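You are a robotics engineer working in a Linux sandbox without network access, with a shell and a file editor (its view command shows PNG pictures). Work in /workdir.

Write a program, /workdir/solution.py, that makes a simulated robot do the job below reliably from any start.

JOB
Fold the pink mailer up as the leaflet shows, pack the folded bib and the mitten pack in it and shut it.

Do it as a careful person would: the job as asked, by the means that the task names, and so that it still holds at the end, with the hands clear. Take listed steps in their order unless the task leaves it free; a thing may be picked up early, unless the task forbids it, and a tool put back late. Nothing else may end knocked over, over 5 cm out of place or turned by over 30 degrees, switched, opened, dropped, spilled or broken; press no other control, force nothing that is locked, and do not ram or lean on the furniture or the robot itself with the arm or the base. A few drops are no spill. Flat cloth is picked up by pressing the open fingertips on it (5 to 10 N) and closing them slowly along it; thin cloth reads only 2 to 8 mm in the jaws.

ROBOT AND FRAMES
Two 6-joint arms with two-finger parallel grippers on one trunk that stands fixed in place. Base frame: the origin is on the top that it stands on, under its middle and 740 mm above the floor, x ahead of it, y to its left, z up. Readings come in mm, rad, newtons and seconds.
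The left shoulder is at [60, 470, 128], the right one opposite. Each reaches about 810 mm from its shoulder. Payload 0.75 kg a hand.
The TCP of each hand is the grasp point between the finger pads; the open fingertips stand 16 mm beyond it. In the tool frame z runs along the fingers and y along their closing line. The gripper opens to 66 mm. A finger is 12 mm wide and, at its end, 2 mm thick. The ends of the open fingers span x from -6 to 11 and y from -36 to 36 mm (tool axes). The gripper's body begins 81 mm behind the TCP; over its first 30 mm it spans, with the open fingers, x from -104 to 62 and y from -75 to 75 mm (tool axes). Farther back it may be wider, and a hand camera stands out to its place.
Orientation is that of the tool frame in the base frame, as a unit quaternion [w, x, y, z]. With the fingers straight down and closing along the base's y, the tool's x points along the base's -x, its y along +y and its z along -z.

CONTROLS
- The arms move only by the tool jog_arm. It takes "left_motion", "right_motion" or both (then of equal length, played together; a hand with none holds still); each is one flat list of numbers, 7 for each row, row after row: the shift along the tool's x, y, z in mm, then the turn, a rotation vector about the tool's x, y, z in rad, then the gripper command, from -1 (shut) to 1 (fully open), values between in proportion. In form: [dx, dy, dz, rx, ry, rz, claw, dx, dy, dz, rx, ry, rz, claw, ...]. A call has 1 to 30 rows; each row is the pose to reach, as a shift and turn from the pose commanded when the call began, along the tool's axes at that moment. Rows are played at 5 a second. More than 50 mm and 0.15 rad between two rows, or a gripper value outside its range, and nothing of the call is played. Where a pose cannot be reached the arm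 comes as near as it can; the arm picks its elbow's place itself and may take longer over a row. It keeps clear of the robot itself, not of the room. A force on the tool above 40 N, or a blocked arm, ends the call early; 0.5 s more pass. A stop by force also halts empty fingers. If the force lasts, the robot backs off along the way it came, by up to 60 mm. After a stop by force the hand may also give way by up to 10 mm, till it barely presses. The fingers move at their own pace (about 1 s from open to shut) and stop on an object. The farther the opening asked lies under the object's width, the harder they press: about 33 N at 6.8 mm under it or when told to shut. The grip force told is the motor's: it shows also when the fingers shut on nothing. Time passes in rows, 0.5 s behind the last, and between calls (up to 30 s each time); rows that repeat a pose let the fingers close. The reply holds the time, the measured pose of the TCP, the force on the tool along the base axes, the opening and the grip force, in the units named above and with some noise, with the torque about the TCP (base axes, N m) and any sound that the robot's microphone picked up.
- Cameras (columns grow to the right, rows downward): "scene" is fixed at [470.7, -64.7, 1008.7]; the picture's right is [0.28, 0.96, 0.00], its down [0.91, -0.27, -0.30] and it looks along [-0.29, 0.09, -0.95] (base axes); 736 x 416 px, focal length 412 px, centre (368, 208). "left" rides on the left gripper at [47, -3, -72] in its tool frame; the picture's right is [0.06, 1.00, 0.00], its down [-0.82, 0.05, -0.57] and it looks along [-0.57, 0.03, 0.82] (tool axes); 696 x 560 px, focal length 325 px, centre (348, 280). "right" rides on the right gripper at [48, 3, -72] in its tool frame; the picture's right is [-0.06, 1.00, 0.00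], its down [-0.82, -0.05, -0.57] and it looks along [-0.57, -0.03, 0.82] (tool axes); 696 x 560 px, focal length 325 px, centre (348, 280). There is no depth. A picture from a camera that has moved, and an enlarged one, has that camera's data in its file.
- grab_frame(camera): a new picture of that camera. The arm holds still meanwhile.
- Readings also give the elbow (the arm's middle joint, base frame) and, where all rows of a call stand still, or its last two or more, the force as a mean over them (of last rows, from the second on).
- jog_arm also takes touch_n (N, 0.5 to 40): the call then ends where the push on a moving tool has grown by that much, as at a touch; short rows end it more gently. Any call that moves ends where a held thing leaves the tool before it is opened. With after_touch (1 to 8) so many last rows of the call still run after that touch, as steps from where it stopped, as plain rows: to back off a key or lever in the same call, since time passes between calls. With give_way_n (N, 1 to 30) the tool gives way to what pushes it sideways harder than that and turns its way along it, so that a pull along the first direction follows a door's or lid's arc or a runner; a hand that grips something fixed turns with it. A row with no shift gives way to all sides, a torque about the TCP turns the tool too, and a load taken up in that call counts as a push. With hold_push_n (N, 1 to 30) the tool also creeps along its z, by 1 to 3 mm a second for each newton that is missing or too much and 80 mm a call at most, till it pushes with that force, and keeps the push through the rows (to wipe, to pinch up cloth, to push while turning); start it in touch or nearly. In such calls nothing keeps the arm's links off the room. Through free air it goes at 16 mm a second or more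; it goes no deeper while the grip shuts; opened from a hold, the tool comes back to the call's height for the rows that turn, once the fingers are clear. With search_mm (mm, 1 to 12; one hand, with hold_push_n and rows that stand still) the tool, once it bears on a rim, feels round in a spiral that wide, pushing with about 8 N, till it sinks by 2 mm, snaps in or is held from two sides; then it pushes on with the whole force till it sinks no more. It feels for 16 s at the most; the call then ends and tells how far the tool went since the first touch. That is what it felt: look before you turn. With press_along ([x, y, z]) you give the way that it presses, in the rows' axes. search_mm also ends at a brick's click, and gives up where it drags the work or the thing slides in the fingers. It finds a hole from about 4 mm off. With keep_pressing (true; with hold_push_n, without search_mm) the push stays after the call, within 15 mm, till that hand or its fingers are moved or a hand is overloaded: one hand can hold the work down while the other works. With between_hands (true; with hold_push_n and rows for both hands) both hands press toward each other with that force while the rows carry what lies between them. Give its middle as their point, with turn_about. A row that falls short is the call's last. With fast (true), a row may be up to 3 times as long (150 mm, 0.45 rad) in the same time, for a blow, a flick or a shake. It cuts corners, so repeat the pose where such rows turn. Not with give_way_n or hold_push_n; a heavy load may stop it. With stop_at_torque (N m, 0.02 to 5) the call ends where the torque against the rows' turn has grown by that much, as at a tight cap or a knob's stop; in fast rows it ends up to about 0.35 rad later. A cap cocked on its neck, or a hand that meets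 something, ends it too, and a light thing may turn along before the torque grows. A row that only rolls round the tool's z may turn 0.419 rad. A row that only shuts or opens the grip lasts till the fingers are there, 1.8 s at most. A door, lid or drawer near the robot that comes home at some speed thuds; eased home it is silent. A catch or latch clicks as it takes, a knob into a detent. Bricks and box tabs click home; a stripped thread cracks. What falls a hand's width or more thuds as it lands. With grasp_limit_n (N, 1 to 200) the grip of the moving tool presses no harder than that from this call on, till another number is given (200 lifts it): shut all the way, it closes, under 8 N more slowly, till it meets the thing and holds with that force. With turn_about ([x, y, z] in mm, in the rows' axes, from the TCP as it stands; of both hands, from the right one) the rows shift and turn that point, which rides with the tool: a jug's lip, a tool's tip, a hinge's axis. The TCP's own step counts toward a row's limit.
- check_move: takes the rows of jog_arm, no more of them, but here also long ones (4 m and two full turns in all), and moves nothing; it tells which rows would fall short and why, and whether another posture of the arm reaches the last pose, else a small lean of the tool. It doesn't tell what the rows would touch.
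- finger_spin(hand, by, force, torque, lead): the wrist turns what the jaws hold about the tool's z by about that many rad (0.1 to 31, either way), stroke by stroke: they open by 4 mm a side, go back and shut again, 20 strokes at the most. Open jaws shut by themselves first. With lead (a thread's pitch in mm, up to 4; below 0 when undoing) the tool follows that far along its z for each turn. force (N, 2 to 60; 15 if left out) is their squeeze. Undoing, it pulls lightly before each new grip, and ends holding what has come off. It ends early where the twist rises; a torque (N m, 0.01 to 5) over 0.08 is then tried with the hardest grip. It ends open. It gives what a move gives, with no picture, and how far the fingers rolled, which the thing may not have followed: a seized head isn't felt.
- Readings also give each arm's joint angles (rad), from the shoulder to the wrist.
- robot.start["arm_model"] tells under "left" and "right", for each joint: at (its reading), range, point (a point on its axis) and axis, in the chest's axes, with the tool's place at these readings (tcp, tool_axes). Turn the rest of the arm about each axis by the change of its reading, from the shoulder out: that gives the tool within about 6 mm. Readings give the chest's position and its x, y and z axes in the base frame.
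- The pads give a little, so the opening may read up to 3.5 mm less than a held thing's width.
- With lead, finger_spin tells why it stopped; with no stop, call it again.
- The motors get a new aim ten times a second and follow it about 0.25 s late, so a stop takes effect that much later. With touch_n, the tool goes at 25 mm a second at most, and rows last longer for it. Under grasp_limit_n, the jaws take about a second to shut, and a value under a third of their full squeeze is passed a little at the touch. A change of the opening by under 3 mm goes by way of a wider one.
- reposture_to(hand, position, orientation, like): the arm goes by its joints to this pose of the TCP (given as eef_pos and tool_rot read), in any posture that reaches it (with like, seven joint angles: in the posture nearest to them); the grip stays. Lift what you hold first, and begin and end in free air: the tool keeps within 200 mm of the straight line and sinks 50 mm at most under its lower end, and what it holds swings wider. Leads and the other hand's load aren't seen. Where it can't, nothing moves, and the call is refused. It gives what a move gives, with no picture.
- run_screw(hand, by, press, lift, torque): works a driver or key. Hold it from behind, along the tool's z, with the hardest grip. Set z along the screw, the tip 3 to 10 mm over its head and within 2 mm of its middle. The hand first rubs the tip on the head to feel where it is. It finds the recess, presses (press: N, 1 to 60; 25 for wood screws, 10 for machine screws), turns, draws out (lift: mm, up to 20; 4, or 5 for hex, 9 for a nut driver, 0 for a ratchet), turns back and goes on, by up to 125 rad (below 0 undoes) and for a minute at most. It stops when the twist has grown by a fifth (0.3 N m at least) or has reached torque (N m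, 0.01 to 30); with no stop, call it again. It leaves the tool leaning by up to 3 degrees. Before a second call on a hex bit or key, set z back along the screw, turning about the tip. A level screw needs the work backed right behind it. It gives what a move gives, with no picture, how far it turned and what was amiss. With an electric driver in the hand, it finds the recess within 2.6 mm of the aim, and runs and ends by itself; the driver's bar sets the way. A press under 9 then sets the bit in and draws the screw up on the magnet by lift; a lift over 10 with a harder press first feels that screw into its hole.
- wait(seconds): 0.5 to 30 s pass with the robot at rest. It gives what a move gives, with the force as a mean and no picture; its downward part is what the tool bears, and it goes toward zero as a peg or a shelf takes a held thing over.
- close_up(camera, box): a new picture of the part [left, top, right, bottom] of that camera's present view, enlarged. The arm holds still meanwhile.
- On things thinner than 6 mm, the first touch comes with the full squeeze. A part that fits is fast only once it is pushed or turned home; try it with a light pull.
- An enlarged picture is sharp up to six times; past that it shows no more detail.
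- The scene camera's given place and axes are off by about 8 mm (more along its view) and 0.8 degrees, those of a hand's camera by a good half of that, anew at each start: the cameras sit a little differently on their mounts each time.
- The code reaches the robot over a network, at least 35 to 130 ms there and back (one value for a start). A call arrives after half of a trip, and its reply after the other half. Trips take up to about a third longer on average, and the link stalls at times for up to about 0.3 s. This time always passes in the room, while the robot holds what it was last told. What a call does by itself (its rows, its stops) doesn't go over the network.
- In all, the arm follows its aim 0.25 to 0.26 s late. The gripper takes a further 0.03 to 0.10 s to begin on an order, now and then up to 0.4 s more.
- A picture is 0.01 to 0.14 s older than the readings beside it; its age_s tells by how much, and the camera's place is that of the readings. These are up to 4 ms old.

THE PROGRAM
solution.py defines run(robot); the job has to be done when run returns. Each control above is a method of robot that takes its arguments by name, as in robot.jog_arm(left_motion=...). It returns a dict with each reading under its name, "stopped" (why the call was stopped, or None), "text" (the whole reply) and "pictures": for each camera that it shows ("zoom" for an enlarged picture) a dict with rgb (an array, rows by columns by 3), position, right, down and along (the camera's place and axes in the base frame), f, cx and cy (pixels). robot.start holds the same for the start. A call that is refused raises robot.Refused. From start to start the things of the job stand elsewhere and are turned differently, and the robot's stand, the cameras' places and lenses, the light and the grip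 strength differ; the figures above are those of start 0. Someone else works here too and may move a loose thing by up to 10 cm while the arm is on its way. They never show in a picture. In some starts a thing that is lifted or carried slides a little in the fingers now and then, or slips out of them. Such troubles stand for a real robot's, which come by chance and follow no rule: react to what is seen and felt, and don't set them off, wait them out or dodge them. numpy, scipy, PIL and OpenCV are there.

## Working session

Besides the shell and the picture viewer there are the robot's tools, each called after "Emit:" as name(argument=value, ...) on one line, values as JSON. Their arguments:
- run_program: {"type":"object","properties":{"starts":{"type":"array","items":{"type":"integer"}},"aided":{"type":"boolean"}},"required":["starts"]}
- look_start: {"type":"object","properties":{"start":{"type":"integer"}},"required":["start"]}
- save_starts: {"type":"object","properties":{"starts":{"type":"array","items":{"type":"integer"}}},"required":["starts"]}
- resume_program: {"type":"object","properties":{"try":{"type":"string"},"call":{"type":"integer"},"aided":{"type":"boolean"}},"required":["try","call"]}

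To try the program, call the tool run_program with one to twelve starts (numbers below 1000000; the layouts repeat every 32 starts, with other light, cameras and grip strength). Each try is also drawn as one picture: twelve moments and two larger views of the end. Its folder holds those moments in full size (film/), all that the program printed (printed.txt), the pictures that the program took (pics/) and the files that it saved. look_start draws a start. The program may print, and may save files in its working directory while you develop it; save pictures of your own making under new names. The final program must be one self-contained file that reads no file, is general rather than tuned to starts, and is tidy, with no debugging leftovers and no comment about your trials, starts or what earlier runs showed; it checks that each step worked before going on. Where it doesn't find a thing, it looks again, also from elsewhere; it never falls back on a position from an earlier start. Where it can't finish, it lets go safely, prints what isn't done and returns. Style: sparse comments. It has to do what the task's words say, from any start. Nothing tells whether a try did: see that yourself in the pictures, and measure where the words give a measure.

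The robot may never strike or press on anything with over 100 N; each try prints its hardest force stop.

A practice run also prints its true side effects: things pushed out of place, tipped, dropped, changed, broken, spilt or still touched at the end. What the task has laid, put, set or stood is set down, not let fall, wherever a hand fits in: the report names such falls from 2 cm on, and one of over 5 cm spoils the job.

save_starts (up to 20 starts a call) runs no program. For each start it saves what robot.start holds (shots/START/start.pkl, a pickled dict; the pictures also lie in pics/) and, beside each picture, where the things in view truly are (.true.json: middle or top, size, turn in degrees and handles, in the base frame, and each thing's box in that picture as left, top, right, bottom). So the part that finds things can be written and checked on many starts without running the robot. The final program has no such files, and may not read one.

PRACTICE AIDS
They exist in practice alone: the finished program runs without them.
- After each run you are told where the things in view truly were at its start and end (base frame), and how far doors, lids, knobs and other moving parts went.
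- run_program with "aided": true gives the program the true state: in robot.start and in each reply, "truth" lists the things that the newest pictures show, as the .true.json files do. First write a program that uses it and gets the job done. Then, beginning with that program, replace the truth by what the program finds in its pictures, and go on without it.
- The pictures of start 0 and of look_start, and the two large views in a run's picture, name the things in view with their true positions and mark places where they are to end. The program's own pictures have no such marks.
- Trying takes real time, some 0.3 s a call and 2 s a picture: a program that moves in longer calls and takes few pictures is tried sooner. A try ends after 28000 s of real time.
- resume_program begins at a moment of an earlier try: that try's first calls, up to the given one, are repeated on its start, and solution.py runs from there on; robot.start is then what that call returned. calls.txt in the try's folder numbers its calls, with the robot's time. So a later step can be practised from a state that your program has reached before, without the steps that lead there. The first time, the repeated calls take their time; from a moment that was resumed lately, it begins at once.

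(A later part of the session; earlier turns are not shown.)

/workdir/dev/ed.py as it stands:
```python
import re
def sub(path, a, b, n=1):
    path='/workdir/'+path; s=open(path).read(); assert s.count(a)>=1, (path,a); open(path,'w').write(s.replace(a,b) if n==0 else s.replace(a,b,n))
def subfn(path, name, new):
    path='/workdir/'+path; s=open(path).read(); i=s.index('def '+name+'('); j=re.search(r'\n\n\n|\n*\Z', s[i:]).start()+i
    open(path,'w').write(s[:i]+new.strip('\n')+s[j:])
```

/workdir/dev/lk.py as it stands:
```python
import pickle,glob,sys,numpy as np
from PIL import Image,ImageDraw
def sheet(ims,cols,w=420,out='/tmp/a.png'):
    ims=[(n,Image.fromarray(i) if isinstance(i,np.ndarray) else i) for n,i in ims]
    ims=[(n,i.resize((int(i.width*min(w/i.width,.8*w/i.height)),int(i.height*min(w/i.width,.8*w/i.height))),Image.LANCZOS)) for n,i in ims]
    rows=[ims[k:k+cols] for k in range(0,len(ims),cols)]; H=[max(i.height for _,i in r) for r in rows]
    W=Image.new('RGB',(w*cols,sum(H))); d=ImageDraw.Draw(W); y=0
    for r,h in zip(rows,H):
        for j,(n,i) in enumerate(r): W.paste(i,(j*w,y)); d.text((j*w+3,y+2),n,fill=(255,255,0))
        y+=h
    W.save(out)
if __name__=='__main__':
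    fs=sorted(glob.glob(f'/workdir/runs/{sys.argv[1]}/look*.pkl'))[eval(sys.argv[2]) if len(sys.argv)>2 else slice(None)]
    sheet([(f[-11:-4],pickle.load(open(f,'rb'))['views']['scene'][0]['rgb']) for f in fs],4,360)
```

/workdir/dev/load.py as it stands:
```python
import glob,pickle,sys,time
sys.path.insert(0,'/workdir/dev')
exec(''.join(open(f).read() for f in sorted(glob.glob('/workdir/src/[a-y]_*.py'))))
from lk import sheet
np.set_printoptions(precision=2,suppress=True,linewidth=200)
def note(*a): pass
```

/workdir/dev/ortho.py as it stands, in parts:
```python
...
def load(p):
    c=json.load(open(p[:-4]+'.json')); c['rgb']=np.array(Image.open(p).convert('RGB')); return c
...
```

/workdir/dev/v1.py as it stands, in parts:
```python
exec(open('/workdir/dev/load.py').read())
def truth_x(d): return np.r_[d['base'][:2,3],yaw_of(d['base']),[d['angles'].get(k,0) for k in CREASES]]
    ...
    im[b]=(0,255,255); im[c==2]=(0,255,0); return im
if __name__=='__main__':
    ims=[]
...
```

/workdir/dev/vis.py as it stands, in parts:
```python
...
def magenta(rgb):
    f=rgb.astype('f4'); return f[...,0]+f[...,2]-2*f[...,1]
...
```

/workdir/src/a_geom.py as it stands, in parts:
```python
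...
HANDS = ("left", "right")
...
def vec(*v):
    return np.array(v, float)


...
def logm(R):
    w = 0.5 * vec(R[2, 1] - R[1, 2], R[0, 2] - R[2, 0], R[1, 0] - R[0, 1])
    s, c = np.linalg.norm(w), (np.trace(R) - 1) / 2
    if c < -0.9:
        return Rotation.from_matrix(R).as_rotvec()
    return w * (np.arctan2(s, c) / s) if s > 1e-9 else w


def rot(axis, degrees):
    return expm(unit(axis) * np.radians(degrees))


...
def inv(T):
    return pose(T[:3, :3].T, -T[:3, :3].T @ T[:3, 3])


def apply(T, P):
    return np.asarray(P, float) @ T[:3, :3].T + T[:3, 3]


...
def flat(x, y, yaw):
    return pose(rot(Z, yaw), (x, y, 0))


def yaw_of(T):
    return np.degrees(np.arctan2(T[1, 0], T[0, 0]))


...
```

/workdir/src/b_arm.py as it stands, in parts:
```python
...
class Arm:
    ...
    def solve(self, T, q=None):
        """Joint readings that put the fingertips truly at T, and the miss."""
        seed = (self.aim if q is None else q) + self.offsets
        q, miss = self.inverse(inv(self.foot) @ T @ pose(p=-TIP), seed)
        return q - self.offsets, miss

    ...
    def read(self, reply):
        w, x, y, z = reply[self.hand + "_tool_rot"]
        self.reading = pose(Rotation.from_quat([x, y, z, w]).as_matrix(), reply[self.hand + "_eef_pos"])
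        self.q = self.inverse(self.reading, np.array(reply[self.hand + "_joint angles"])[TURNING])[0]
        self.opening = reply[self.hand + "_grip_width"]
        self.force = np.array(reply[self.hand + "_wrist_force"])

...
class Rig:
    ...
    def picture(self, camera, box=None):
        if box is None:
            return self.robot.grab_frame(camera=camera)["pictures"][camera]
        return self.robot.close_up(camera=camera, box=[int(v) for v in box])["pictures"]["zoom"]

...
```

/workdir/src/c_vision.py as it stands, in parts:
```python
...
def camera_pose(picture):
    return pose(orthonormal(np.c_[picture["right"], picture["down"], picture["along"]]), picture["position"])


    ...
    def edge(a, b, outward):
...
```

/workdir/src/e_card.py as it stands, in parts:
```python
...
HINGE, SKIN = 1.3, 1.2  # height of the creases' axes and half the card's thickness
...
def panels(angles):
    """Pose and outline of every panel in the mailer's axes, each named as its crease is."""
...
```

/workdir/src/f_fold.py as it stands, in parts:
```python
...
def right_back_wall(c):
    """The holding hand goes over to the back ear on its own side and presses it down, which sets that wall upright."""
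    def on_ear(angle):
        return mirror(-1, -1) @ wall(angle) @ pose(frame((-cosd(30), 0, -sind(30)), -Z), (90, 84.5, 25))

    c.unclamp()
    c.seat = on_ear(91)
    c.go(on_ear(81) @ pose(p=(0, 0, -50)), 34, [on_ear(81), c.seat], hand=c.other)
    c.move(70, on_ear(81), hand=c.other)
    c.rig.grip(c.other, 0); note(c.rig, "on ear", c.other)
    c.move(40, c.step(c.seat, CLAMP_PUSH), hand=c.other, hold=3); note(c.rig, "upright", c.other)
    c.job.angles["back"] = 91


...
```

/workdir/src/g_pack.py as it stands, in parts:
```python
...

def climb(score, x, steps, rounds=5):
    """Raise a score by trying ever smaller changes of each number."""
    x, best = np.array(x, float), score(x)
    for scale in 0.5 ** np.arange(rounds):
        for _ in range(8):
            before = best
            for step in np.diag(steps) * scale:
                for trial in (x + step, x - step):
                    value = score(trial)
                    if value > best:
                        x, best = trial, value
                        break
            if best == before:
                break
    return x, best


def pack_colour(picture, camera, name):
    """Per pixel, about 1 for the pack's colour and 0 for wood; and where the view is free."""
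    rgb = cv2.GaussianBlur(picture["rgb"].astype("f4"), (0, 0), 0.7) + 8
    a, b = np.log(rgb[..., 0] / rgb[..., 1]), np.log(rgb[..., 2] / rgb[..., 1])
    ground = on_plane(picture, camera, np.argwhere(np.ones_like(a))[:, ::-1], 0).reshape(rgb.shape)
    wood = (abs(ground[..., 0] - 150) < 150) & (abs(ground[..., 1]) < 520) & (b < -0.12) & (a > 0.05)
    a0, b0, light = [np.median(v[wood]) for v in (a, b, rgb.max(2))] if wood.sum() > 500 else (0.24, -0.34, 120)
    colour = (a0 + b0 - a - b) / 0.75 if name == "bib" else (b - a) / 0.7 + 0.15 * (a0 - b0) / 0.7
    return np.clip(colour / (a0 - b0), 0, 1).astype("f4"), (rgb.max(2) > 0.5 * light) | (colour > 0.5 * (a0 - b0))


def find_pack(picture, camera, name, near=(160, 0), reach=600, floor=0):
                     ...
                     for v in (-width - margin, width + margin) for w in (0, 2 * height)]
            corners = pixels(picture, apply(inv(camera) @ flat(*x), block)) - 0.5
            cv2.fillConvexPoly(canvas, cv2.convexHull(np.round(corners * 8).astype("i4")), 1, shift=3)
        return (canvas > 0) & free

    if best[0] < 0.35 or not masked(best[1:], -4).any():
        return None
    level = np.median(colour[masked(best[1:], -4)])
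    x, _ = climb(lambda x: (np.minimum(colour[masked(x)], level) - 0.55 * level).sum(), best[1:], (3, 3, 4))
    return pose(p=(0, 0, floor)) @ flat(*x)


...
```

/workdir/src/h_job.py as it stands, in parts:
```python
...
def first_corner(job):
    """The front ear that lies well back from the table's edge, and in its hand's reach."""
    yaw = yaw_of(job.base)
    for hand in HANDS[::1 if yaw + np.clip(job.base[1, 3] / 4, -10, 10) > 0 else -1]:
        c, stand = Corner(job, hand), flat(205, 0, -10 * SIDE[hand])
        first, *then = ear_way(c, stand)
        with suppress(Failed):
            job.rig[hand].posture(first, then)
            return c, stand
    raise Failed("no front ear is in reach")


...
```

View /tmp/a.png

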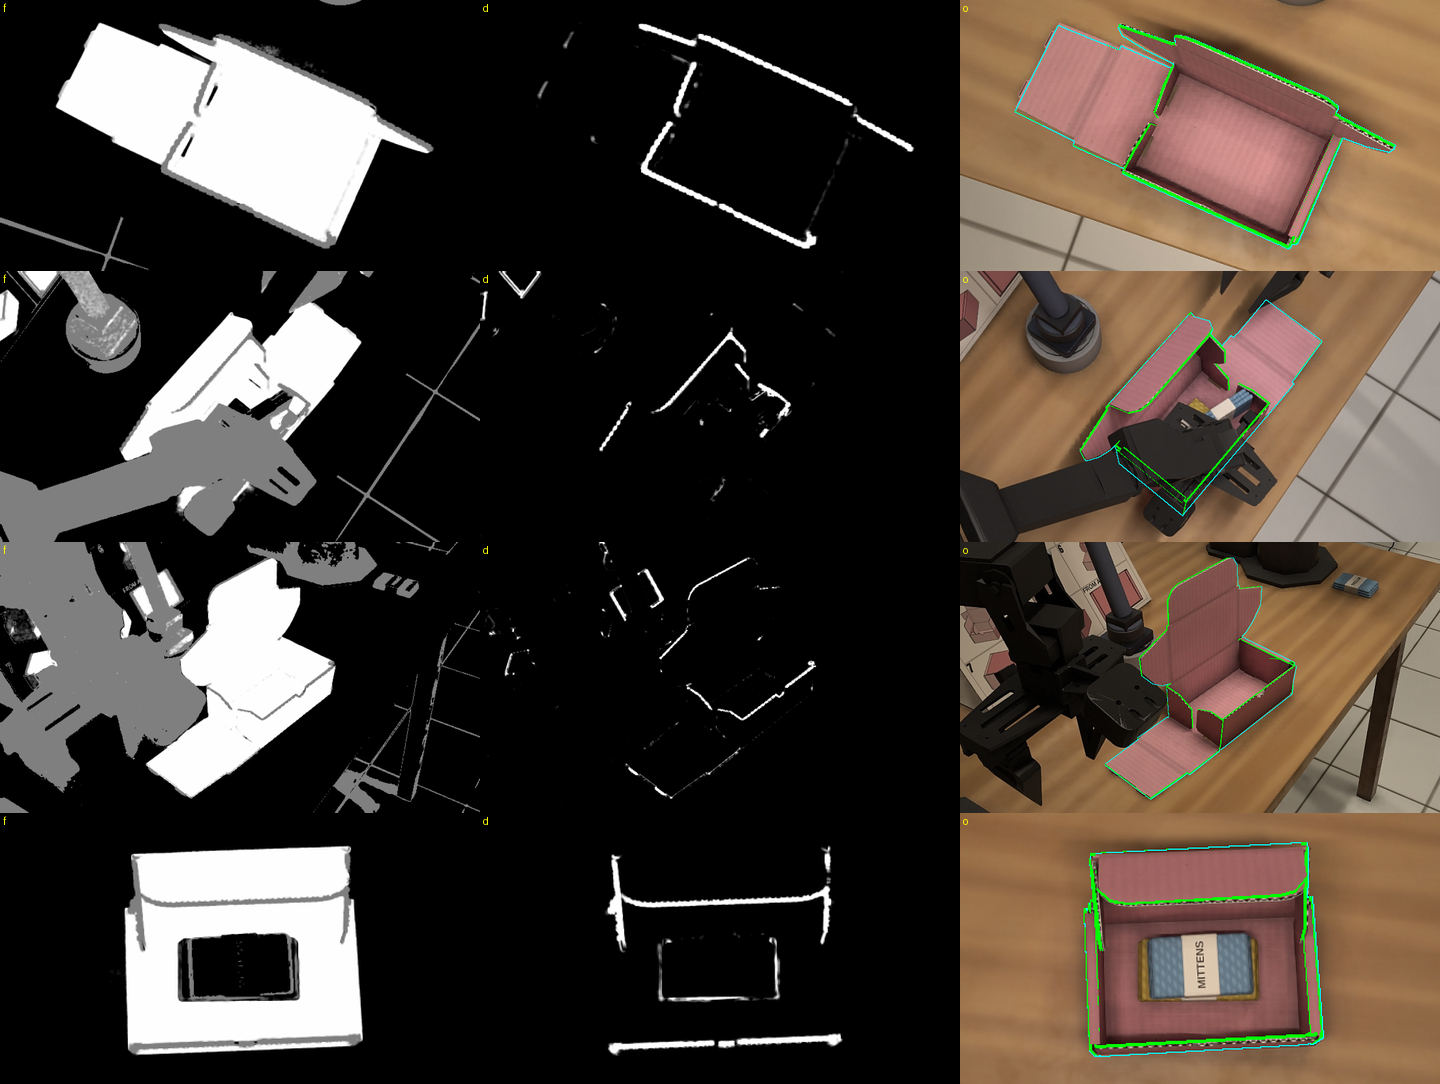

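```bash
cd /workdir; python3 - <<'E'
import sys; sys.path.insert(0,'/workdir/dev')
from ed import *
s=open('src/g_pack.py').read(); i=s.index('def climb('); j=s.index('def pack_colour'); s=s[:i]+s[j:]
s=s.replace("best[1:], (3, 3, 4))","best[1:], np.diag((3, 3, 4)), 5)"); open('src/g_pack.py','w').write(s)
E
cat > src/e_look.py <<'E'


# ---------------------------------------------------------------- seeing the mailer

CREASES = [name for name in panels(defaultdict(float)) if name != "base"]
LAYERS = {name: vec(*[[(x, y, HINGE + z, 1) for x, y in outline] for z in (-SKIN, 0, SKIN)])
          for name, (_, outline) in panels(defaultdict(float)).items()}
STATE = ["x", "y", "yaw"] + CREASES
# Creases that are tried together, and the angles to try them from.
OPTIONS = [(["front"], [0, 40, 84]), (["back", "lid"], [(0, 0), (40, 0), (82, 0), (88, 25), (88, 50), (90, 72), (90, 90)]),
           (["flap"], [-40, 0, 30, 58, 90])]
for side in HANDS:
    OPTIONS += [([f"{side} {part}"], [-10, 15, 40, 65, 92]) for part in ("front ear", "back ear", "wing")]
    OPTIONS += [([f"{side} {part}" for part in ("outer", "top", "inner")],
                 [(0, 0, 0), (0, 0, 25), (20, 0, 0), (45, 0, 0), (48, 45, 10), (48, 54, 40), (48, 46, 64), (90, 86, 94)])]


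def climb(score, x, steps, rounds):
    """Raise a score by trying ever smaller steps."""
    x, best = np.array(x, float), score(x)
    for scale in 0.5 ** np.arange(rounds):
        for _ in range(8):
            before = best
            for step in steps * scale:
                for trial in (x + step, x - step):
                    value = score(trial)
                    if value > best:
                        x, best = trial, value
                        break
            if best < before + 0.05:
                break
    return x, best


class Evidence:
    """What a picture tells, pixel by pixel, for the card's faces and for its dashed cut edges."""

    def __init__(self, picture, camera, middle, grain):
        per_mm = picture["f"] / apply(inv(camera), middle)[2]
        scale = 1 / (per_mm * grain)
        lens = vec((picture["f"], 0, picture["cx"] - 0.5 / scale), (0, picture["f"], picture["cy"] - 0.5 / scale), (0, 0, 1 / scale))
        self.eye, self.projection, self.area = camera[:3, 3], lens @ inv(camera)[:3], grain ** 2 / 100

        rgb = cv2.GaussianBlur(picture["rgb"].astype("f4"), (0, 0), 0.8)
        pink = np.clip((magenta(rgb) / (rgb.sum(2) + 40) - 0.035) / 0.04, 0, 1)
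        light = np.percentile(rgb[..., 0][pink > 0.5], 90) if pink.max() > 0.5 else 200
        ground = ((rgb[..., 0] - rgb[..., 2]) / (rgb.sum(2) + 40) > 0.11) | (rgb[..., 1] > 0.55 * light)
        grey, window = picture["rgb"][..., 1].astype("f4"), np.ones((max(3, int(4 * per_mm) | 1),) * 2)
        spots = [cv2.blur(cv2.morphologyEx(grey, kind, window), window.shape) for kind in (cv2.MORPH_TOPHAT, cv2.MORPH_BLACKHAT)]
        dashed = np.clip((np.minimum(*spots) / light - 0.025) / 0.06, 0, 1) * cv2.dilate(pink, window, iterations=2)
        face = (pink - (1 - pink) * ground) * (1 - dashed)
        self.face, dashed = (cv2.resize(v.astype("f4"), None, fx=scale, fy=scale, interpolation=cv2.INTER_AREA) for v in (face, dashed))
        self.edge = self.face + 4 * cv2.GaussianBlur(dashed, (0, 0), 1.0)

    def draw(self, x):
        """The mailer's faces as 1 and its cut edges as 2."""
        base, canvas, parts = flat(*x[:3]), np.zeros(self.face.shape, "u1"), []
        for name, (T, _) in panels(dict(zip(CREASES, x[3:]))).items():
            T = base @ T
            uv = LAYERS[name] @ (self.projection @ T).T
            way = self.eye - T[:3] @ LAYERS[name][1].mean(0)
            parts.append((way @ way, (uv[..., :2] / uv[..., 2:] * 8 + 0.5).astype("i4")[::1 if way @ T[:3, 2] > 0 else -1]))
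        for _, layers in sorted(parts, key=lambda part: -part[0]):
            for value, polygon in zip((2, 2, 1), layers):
                cv2.fillPoly(canvas, [polygon], value, shift=3)
        return canvas

    def score(self, x):
        """The area in square centimetres that bears out such a mailer, less that which speaks against it."""
        canvas = self.draw(x)
        return self.area * (self.face[canvas == 1].sum() + self.edge[canvas == 2].sum())


def change(*changes):
    return vec(*[[parts.get(name, 0) for name in STATE] for parts in changes])


def fit_mailer(picture, camera, expected):
    """Pose and crease angles, as listed in STATE."""
    coarse, fine = (Evidence(picture, camera, (*expected[:2], 30), grain) for grain in (2.0, 1.0))

    def judged(evidence):
        def score(x):
            off = (x - expected) / np.r_[5, 5, 3, np.full(len(CREASES), 10)]
            return evidence.score(x) - 0.5 * np.log1p(off ** 2).sum()
        return score

    shifts = change({"x": 4}, {"y": 4}, {"yaw": 2})
    steps = np.r_[shifts, change({"back": 4, "lid": -6}, {"x": 3, "front": 3, "back": -2}, {"lid": 4, "flap": -12}),
                  change(*[{name: 4 if name in ("back", "lid") else 8} for name in CREASES])]
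    x, _ = climb(judged(coarse), expected, 3 * shifts, 3)
    x, best = climb(judged(coarse), x, steps, 2)
    for names, values in OPTIONS:
        own = change(*[{name: 8} for name in names])
        for value in values:
            trial = x.copy()
            trial[[STATE.index(name) for name in names]] = value
            if abs(trial - x).max() > 12 and judged(coarse)(trial) > best - 12:
                x, best = max((x, best), climb(judged(coarse), trial, own, 2), key=lambda fit: fit[1])
    x, _ = climb(judged(fine), x, steps, 4)
    covered = fine.draw(x) > 0
    pink = fine.face > 0.5
    return x, (pink & covered).sum() * fine.area, (pink & ~covered).sum() * fine.area, ((fine.face < -0.5) & covered).sum() * fine.area
E
cat > dev/v2.py <<'E'
exec(open('/workdir/dev/load.py').read())
from multiprocessing import Pool
cv2.setNumThreads(1)
def truth_x(d): return np.r_[d['base'][:2,3],yaw_of(d['base']),[d['angles'].get(k,0) for k in CREASES]]
def guess_x(d): return np.r_[d['before'][:2,3],yaw_of(d['before']),[d['guess'].get(k,0) for k in CREASES]]
def one(f):
    d=pickle.load(open(f,'rb'))
    if not d.get('fresh',True) or 'scene' not in d['views']: return None
    p,cam=d['views']['scene']; t=time.time(); r=fit_mailer(p,cam,guess_x(d))
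    return f,r[0],truth_x(d),guess_x(d),r[1:],time.time()-t
AB=[''.join(w[0] for w in n.split()) if ' ' in n else n for n in STATE]
if __name__=='__main__':
    fs=[f for a in sys.argv[1:] for f in sorted(glob.glob(f'/workdir/runs/{a}/look*.pkl'))]
    R=[r for r in Pool(2).map(one,fs,1) if r]; pickle.dump(R,open('/tmp/v2.pkl','wb'))
    for f,x,t,g,q,dt in R:
        e=x-t; bad=[f'{AB[i]}:{x[i]:.0f}/{t[i]:.0f}' for i in range(3,len(x)) if abs(e[i])>(5 if STATE[i] in('back','lid','front') else 12)]
        if bad or np.hypot(*e[:2])>2.5 or abs(e[2])>1.5: print(f[14:-4].replace('start','').replace('/look',' '),np.round(e[:3],1),'g',np.round((g-t)[:3]),' '.join(bad),np.round(q))
    E=vec(*[r[1]-r[2] for r in R]); print(len(R),'rms',np.sqrt((E[:,:3]**2).mean(0)),'mean',E[:,:3].mean(0),'t',np.mean([r[-1] for r in R]))
E
OMP_NUM_THREADS=1 python3 dev/v2.py 053_start0 053_start21
```

```text
053_0 115 [1.1 0.7 0.5] g [-0.  4. -1.] lid:-6/0 [732.   1.   8.]
053_0 145 [-0.8  7.7 -1. ] g [17. -5. 11.] lid:-6/-0 front:75/82 back:87/81 lo:-16/0 lt:13/0 [635.  10.   8.]
053_0 179 [ 2.8 -1.  -1. ] g [-1. -1. -1.] lo:14/0 [489.   5.   2.]
053_0 187 [-0.3  0.   0. ] g [1. 3. 0.] li:17/0 [630.   4.   2.]
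053_0 193 [ 1.4 -0.3 -0. ] g [ 1. -0. -0.] rbe:105/91 [508.   3.   2.]
053_0 221 [2. 2. 1.] g [-1. -0.  1.] lid:7/-0 [448.   6.   3.]
053_0 253 [2. 3. 0.] g [1. 0. 0.] lid:11/-0 back:85/91 lt:95/76 li:87/103 [237.   5.   3.]
053_0 292 [-0.  -2.   0.5] g [2. 2. 1.] lid:10/-0 back:86/91 rfe:20/89 ro:94/50 rt:86/56 ri:90/38 [205.   4.   1.]
053_0 305 [ 0.2 -4.   0. ] g [0. 0. 0.]  [364.   4.   2.]
053_0 320 [-4.  -1.   1.8] g [ 4. -7. -1.] lid:-12/-2 back:96/86 rw:53/-0 ri:24/38 [186.   6.  70.]
053_0 337 [-1.  0.  1.] g [2. 0. 1.] lw:118/1 rbe:109/89 [208.   4.  84.]
053_0 372 [ 0.7  1.  -0. ] g [-3.  3. -1.] rbe:102/89 [188.   0.  18.]
053_0 398 [-2. -7. -1.] g [-4. -4. -1.]  [195.   8.  36.]
053_0 435 [ 1.2 -6.   1. ] g [-30.  18.  -3.] lid:94/55 flap:96/-43 rw:97/-8 [237.   3.   6.]
053_21 150 [-3.8  2.7 -0.9] g [16. -6. 10.] front:77/82 ro:-12/1 [699.  39.   3.]
053_21 226 [0.4 1.  0. ] g [0. 0. 1.] lid:-7/-0 [418. 119.   3.]
053_21 238 [ 1.8 -0.9 -0.5] g [-7.  6.  0.] lo:29/0 lt:-19/-2 li:-8/17 [460. 115.   5.]
053_21 258 [ 1.  -1.  -0.5] g [3. 1. 0.] lid:-7/-0 lo:16/0 li:-18/17 [288.  87.   7.]
053_21 298 [4.  3.  1.5] g [1. 1. 0.] lid:5/-1 back:78/83 rbe:47/90 rt:97/81 [212.  55.   7.]
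053_21 328 [2. 0. 0.] g [0. 0. 0.] li:33/17 [390.  53.  48.]
053_21 351 [-0.  -1.  -0.4] g [-0.  1. -0.] ro:62/90 [307.  30.  14.]
053_21 364 [ 1.  -1.  -0.2] g [-0. -1.  0.] rt:96/84 ri:110/96 [263.  31.  13.]
053_21 377 [-1. -1. -1.] g [-1.  0.  0.] ro:63/90 [261.  22.  14.]
053_21 410 [-0.  0.  0.] g [-0. -1.  0.] li:31/16 [313.  31.  47.]
053_21 440 [4.  0.1 1. ] g [-9.  0.  1.] lid:86/74 back:85/91 lw:94/75 [305.  27.   4.]
64 rms [1.43 1.94 0.66] mean [ 0.34 -0.17  0.08] t 2.394894950091839
```

```bash
cd /workdir; cat > dev/v3.py <<'E'
exec(open('/workdir/dev/load.py').read())
R={r[0]:r for r in pickle.load(open('/tmp/v2.pkl','rb'))}
def overlay(e,x,rgb):
    c=e.draw(x); im=cv2.resize(rgb,c.shape[::-1],interpolation=cv2.INTER_AREA).copy()
    b=cv2.morphologyEx((c>0).astype('u1'),cv2.MORPH_GRADIENT,np.ones((2,2)))>0
    im[b]=(0,255,255); im[c==2]=(0,255,0); return im
ims=[]
for a in sys.argv[1:]:
    r,s,n=a.split('_'); f=f'/workdir/runs/{r}_start{s}/look{n}.pkl'; d=pickle.load(open(f,'rb')); p,cam=d['views']['scene']; _,x,t,g,*_=R[f]
    e=Evidence(p,cam,(*g[:2],30),1.0); ys,xs=np.nonzero(e.draw(t)+e.draw(x)); cut=(slice(max(ys.min()-12,0),ys.max()+12),slice(max(xs.min()-12,0),xs.max()+12))
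    ims+=[(f'{a} fit {e.score(x):.1f}',overlay(e,x,p['rgb'])[cut]),(f'true {e.score(t):.1f}',overlay(e,t,p['rgb'])[cut])]
sheet(ims,4,370)
E
python3 dev/v3.py 053_0_145 053_0_292 053_0_398 053_0_435 053_21_150 053_21_298 053_0_305 053_0_253
```

```text
(no output)
```

View /tmp/a.png

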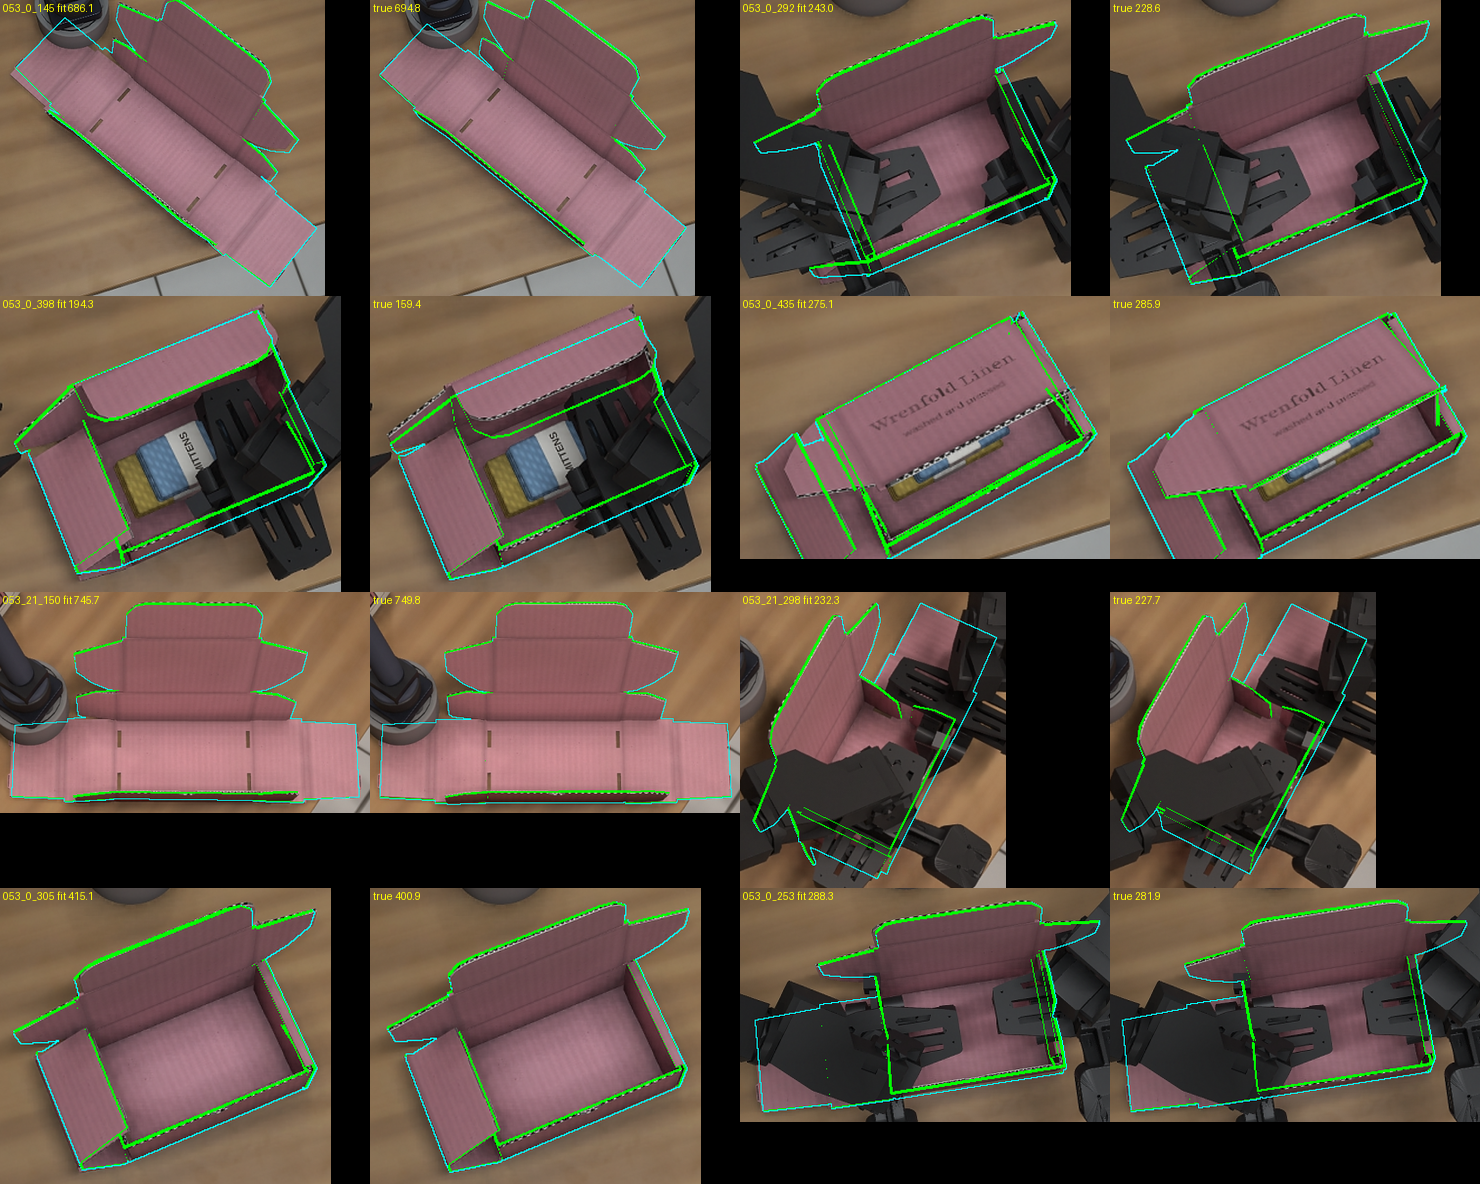

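```bash
cd /workdir; python3 - <<'E'
exec(open('dev/load.py').read())
for r in '049_start0 049_start31 049_start8 051_start10 051_start17 051_start21 051_start8 053_start0 053_start8 053_start17 053_start21'.split():
    f=sorted(glob.glob(f'runs/{r}/look*.pkl'))[0]; d=pickle.load(open(f,'rb')); p,cam=d['views']['scene']
    nom=camera_pose(p); tr=inv(d['bias'])@cam
    print(r,'nom',np.round(nom[:3,3]),'fix-nom',np.round(cam[:3,3]-nom[:3,3],1),'true frame',np.round(tr[:3,3]-nom[:3,3],1),'rot',np.round(np.degrees(logm(tr[:3,:3]@nom[:3,:3].T)),2),'bias',np.round((d['base']-inv(d['bias'])@d['base'])[:2,3],1))
E
```

```text
049_start0 nom [ 471.  -65. 1009.] fix-nom [-6.5 -3.1 -1.4] true frame [ 4.  -3.2 -1.4] rot [-0.8   0.64 -0.41] bias [-10.6   0. ]
049_start31 nom [ 319.  279. 1019.] fix-nom [ 4.9 -2.7 -7.1] true frame [ 2.7 -3.4 -7.1] rot [-0.29 -0.12 -0.26] bias [2.  0.7]
049_start8 nom [306.  45. 996.] fix-nom [7.6 1.6 5. ] true frame [6.5 0.9 5. ] rot [ 0.72 -0.27  0.24] bias [ 1.3 -0.7]
051_start10 nom [ 368.   21. 1049.] fix-nom [-2.1 -0.2 -8.9] true frame [ 1.9  0.3 -8.9] rot [ 0.15  1.37 -0.59] bias [-4.1 -0.3]
051_start17 nom [ 624. -645.  655.] fix-nom [12.7 -0.9 -0.5] true frame [10.7 -3.9 -0.5] rot [-0.    1.33 -0.18] bias [-2.6  0.1]
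051_start21 nom [ 367. -322. 1073.] fix-nom [ 6.6  9.4 -1.2] true frame [ 5.8 11.7 -1.2] rot [-0.38  0.53 -0.09] bias [ 3.8 -1. ]
051_start8 nom [306.  45. 996.] fix-nom [7.8 2.  5.1] true frame [6.6 1.1 5.1] rot [ 0.7  -0.26  0.24] bias [ 1.4 -0.4]
053_start0 nom [ 471.  -65. 1009.] fix-nom [-7.5 -3.1 -1. ] true frame [ 3.1 -3.4 -1. ] rot [-0.79  0.59 -0.4 ] bias [-10.7   0.3]
053_start8 nom [306.  45. 996.] fix-nom [7.6 1.5 5.1] true frame [6.5 0.7 5.1] rot [ 0.72 -0.27  0.24] bias [ 1.2 -0.5]
053_start17 nom [ 624. -645.  655.] fix-nom [13.2 -0.8  0. ] true frame [10.6 -4.   0. ] rot [-0.01  1.31 -0.18] bias [-2.4  0.2]
053_start21 nom [ 367. -322. 1073.] fix-nom [ 6.9  9.6 -1.2] true frame [ 5.8 12.  -1.2] rot [-0.39  0.53 -0.08] bias [ 3.9 -1.2]
```

```bash
cd /workdir; python3 - <<'E'
import sys; sys.path.insert(0,'/workdir/dev')
from ed import *
sub('src/e_look.py','''    def draw(self, x):
        """The mailer's faces as 1 and its cut edges as 2."""
        base, canvas, parts = flat(*x[:3]), np.zeros(self.face.shape, "u1"), []
        for name, (T, _) in panels(dict(zip(CREASES, x[3:]))).items():
            T = base @ T
            uv = LAYERS[name] @ (self.projection @ T).T
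            way = self.eye - T[:3] @ LAYERS[name][1].mean(0)
            parts.append((way @ way, (uv[..., :2] / uv[..., 2:] * 8 + 0.5).astype("i4")[::1 if way @ T[:3, 2] > 0 else -1]))
        for _, layers in sorted(parts, key=lambda part: -part[0]):
            for value, polygon in zip((2, 2, 1), layers):
                cv2.fillPoly(canvas, [polygon], value, shift=3)
        return canvas

    def score(self, x):
        """The area in square centimetres that bears out such a mailer, less that which speaks against it."""
        canvas = self.draw(x)
        return self.area * (self.face[canvas == 1].sum() + self.edge[canvas == 2].sum())
''','''    def outlines(self, x):
        """Each panel's distance, and the pixels of its far face, its middle and its near face."""
        base = flat(*x[:3])
        for name, (T, _) in panels(dict(zip(CREASES, x[3:]))).items():
            T = base @ T
            uv, way = LAYERS[name] @ (self.projection @ T).T, self.eye - T[:3] @ MIDDLES[name]
            yield way @ way, (uv[..., :2] / uv[..., 2:])[::1 if way @ T[:3, 2] > 0 else -1]

    def draw(self, x):
        """The mailer's faces as 1 and its cut edges as 2."""
        canvas = np.zeros(self.face.shape, "u1")
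        for _, layers in sorted(self.outlines(x), key=lambda part: -part[0]):
            for value, polygon in zip((2, 2, 1), (layers * 8 + 0.5).astype("i4")):
                cv2.fillPoly(canvas, [polygon], value, shift=3)
        return canvas

    def score(self, x, edges=1):
        """The area in square centimetres that bears out such a mailer, less that which speaks against it."""
        canvas = self.draw(x)
        return self.area * (cv2.copyTo(self.face, canvas).sum() + edges * cv2.copyTo(self.edge, canvas & 2).sum())

    def steps(self, x):
        """Changes of each number alone, and with the creases beyond it making up for it in the picture."""
        def corners(x):
            return np.concatenate([layers[1] for _, layers in self.outlines(x)]).ravel()

        plain, J = np.diag(STEPS), vec(*[corners(x + step) - corners(x) for step in np.diag(STEPS)]).T
        coupled = []
        for i, name in enumerate(STATE):
            if name in ("x", "y", "yaw", "back", "lid", "front") or name.endswith("outer"):
                rest = [k for k, other in enumerate(STATE) if k > 2 and k != i]
                made_up = np.linalg.solve(J[:, rest].T @ J[:, rest] + 6 * np.eye(len(rest)), J[:, rest].T @ J[:, i])
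                coupled.append(plain[i] - made_up @ plain[rest])
        return np.r_[plain, coupled]
''')
sub('src/e_look.py',"self.edge = self.face + 4 * cv2.GaussianBlur(dashed, (0, 0), 1.0)","self.edge = 3 * cv2.GaussianBlur(dashed, (0, 0), 1.0)")
sub('src/e_look.py','STATE = ["x", "y", "yaw"] + CREASES\n','''MIDDLES = {name: layers[1].mean(0) for name, layers in LAYERS.items()}
STATE = ["x", "y", "yaw"] + CREASES
STEPS = vec(4, 4, 2, *[4 if name in ("back", "lid") else 8 for name in CREASES])
LEAST = vec(*[-2 if name.split()[-1] in ("front", "back", "outer", "top", "inner") else -np.inf for name in STATE])
''')
s=open('src/e_look.py').read(); s=s[:s.index('def change(')]+'''def fit_mailer(picture, camera, expected):
    """Pose and crease angles, as listed in STATE."""
    coarse, fine = (Evidence(picture, camera, (*expected[:2], 30), grain) for grain in (2.0, 1.0))

    def judged(evidence, edges=1):
        def score(x):
            return evidence.score(x, edges) - 0.6 * np.log1p(((x - expected) / STEPS / 1.3) ** 2).sum() - 99 * (x < LEAST).any()
        return score

    shifts = np.zeros((5, len(STATE)))
    shifts[:, :3] = vec((20, 0, 0), (0, 20, 0), (0, 0, 8), (14, 0, 6), (14, 0, -6)) @ rot(Z, expected[2]).T
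    x, _ = climb(judged(coarse, 0), expected, shifts, 5)
    x, best = climb(judged(coarse), x, coarse.steps(x), 2)
    for names, values in OPTIONS:
        own = [STATE.index(name) for name in names]
        for value in values:
            trial = x.copy()
            trial[own] = value
            if abs(trial - x).max() > 12 and judged(coarse)(trial) > best - 12:
                x, best = max((x, best), climb(judged(coarse), trial, np.diag(STEPS)[own], 2), key=lambda fit: fit[1])
    x, _ = climb(judged(fine), x, fine.steps(x), 4)
    covered = fine.draw(x) > 0
    pink = fine.face > 0.5
    return x, (pink & covered).sum() * fine.area, (pink & ~covered).sum() * fine.area, ((fine.face < -0.5) & covered).sum() * fine.area
'''; open('src/e_look.py','w').write(s)
sub('dev/v2.py',"r=fit_mailer(p,cam,guess_x(d))\n","""g=guess_x(d); r=fit_mailer(p,cam,g)
    if np.hypot(*(r[0]-g)[:2])>8 or abs(r[0][2]-g[2])>4: r=fit_mailer(p,cam,np.r_[r[0][:3],g[3:]])
""")
sub('dev/v2.py',"    p,cam=d['views']['scene']; t=","    if 'hands' in d and sum(np.hypot(*(T[:2,3]-d['base'][:2,3]))<135 and T[2,2]<-.6 for T,w in d['hands'].values())>1: return None\n    p,cam=d['views']['scene']; t=")
E
OMP_NUM_THREADS=1 python3 dev/v2.py 053_start0 053_start21
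```

```text
053_0 095 [ 0.5 -0.   0. ] g [-1.  4.  0.] front:8/0 [732.   4.   7.]
053_0 221 [1.7 0.8 1.4] g [-1. -0.  1.] ro:14/0 [450.   4.   3.]
053_0 320 [-2.8  3.2  0.9] g [ 4. -7. -1.] back:91/86 rw:49/-0 [190.   3.  72.]
053_0 337 [-0.5 -0.3  0.5] g [2. 0. 1.] lw:114/1 rfe:103/90 [209.   3.  85.]
053_0 359 [ 1.5 -1.7  1. ] g [1. 2. 0.] lid:-6/2 back:88/83 [205.   1.  19.]
053_0 385 [-0.6 -0.8  0.5] g [ 1. -3. -0.] ri:23/38 [232.   0.  34.]
053_0 398 [-0.7 -1.5 -0.4] g [-4. -4. -1.] rbe:-23/89 [201.   2.  35.]
053_0 435 [ 0.8 -2.7  0. ] g [-30.  18.  -3.] lid:99/55 flap:92/-43 rw:10/-8 [233.   2.   6.]
053_21 238 [ 2.  -1.1 -1.2] g [-7.  6.  0.] lo:32/0 [457. 116.   9.]
053_21 351 [0.6 0.5 0.3] g [-0.  1. -0.] ro:60/90 [306.  30.  13.]
053_21 364 [1.2 0.9 0. ] g [-0. -1.  0.] ro:60/90 [263.  31.  13.]
053_21 377 [ 0.1 -0.4  0. ] g [-1.  0.  0.] ro:62/90 [260.  23.  14.]
053_21 440 [-0.7  0.6  0. ] g [-9.  0.  1.] lid:90/74 lw:95/75 [305.  27.   0.]
60 rms [0.87 0.95 0.47] mean [ 0.13 -0.1   0.12] t 1.8665154377619426
```

```bash
cd /workdir; OMP_NUM_THREADS=1 python3 dev/v2.py 053_start17 053_start8 052_start10 054_start10 051_start17
```

```text
053_17 081 [-1.6  2.6  0.4] g [0. 0. 0.]  [452.  21.  19.]
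053_17 271 [-0.9 -2.4  1. ] g [-1. -0.  1.]  [524.  37.   2.]
053_17 286 [-0.6  0.1  0.1] g [-2. -0. -1.] ro:28/85 [351.  56.   7.]
053_17 311 [-0.8 -1.2 -0.5] g [-1. -0.  0.] ro:26/48 [369.  25.   7.]
053_17 326 [ 0.8 -6.1 -0.9] g [ 9. -3.  0.] lid:-9/-2 back:92/86 rfe:42/90 rbe:59/90 [307.  59.  17.]
053_17 329 [-0.7 -0.5  0. ] g [0. 0. 0.] ro:27/50 [387.  28.  15.]
053_17 345 [ 0.2 -4.3 -0. ] g [2. 1. 1.] lw:-30/1 ro:30/50 [337.  26.  27.]
053_17 347 [-1.7 -0.5  0. ] g [0. 0. 0.] ro:26/50 [381.  27.  25.]
053_17 354 [ 0.4 -1.6  0.1] g [3. 1. 1.] ro:28/50 ri:52/38 [234.  42.  23.]
053_17 367 [-1.3 -2.5  0. ] g [1. 2. 1.] ro:29/50 rt:78/56 [222.  36.  24.]
053_17 380 [ 0.  -0.2  1.1] g [-1.  2. -1.] lid:6/-1 ro:27/50 [216.  36.  25.]
053_17 387 [0.4 0.  1. ] g [-1.  1.  0.] ro:29/50 [352.  23.  28.]
053_17 393 [-0.8 -0.3  0.1] g [ 1. -1. -0.] ro:27/50 [294.  25.  29.]
053_17 406 [  2.4 -19.8  -0.1] g [-10.  -8.  -2.] lid:2/11 lw:73/92 lo:62/90 rbe:59/90 ro:66/48 [254.  52.  23.]
053_17 415 [-0.2 -3.7  1. ] g [0. 0. 0.] lid:-1/4 ro:28/48 [306.  24.  26.]
053_8 075 [0. 0. 0.] g [0. 0. 0.] front:6/0 [729.  25.  11.]
053_8 171 [4.2 1.1 0.6] g [-1. -0.  1.] ro:33/0 [466.   1.   8.]
053_8 213 [ 1.  -0.8 -1. ] g [-1. -0. -1.] lo:13/0 [426.   1.   4.]
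053_8 236 [ 0.2  3.5 -0.5] g [-0.  1.  0.]  [472.   2.   4.]
053_8 278 [ 1.8  0.  -1.2] g [ 3.  1. -0.] lid:5/-0 [334.   2.   4.]
053_8 287 [ 0.   2.5 -0.6] g [-0.  2. -1.] lid:6/-0 ro:40/16 [321.   3.   3.]
053_8 312 [-0.8  0.1 -0.4] g [-0.  2.  0.] rbe:101/89 [297.   1.   2.]
053_8 327 [-67.9  -7.1 -48.1] g [  7. -18.  -2.] back:92/84 lfe:20/90 lw:58/1 [148.  38.  33.]
053_8 329 [ 0.2 -0.8 -1. ] g [0. 0. 0.] rfe:107/90 rbe:106/89 [324.   1.  46.]
053_8 344 [-0.8  0.8 -1. ] g [0. 0. 0.] rbe:104/89 [174.   1.  82.]
053_8 379 [0.1 0.2 0. ] g [-4.  2. -2.] rbe:102/89 [200.   1.  32.]
053_8 387 [ 0.1 -2.3 -0.2] g [2. 1. 0.] lid:5/-1 [251.   1.  59.]
053_8 406 [ 2.6 -0.5 -1.5] g [-7. -6. -1.] back:82/88 rfe:106/90 rbe:-7/89 rw:102/10 [177.   2.  37.]
053_8 413 [-0.2 -3.1 -1.2] g [ 0. -1. -1.]  [222.   1.  54.]
052_10 061 [2.2 0.5 0.8] g [-2.  0.  1.] ro:20/0 [485.   2.   6.]
052_10 100 [ 3.3 -0.7 -2. ] g [-1.  0. -2.] lo:23/0 [450.   5.   5.]
052_10 148 [ 2.5 -0.4 -1.5] g [ 1. -0.  0.]  [461.   3.   5.]
052_10 239 [-1.1 -3.7 -1. ] g [1. 1. 0.]  [203.   1.  28.]
052_10 303 [ 2.  -2.3 -0.5] g [-52.  39.   1.] lid:90/34 flap:90/67 front:90/83 [176.   0.   1.]
051_17 153 [ 0.5 -2.7  0. ] g [ 3. -2.  1.]  [384.  70.  12.]
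051_17 205 [-0.1 -2.6  0.6] g [-1. -0.  1.]  [357.  65.  34.]
051_17 242 [-0.  0.  0.] g [1. 0. 0.] lt:71/83 [551.  35.   1.]
051_17 255 [-1.  -1.3 -0.2] g [-1.  1. -1.] ro:26/44 [392.  61.   8.]
107 rms [6.65 2.5  4.69] mean [-0.56 -0.51 -0.66] t 1.78380600314274
```

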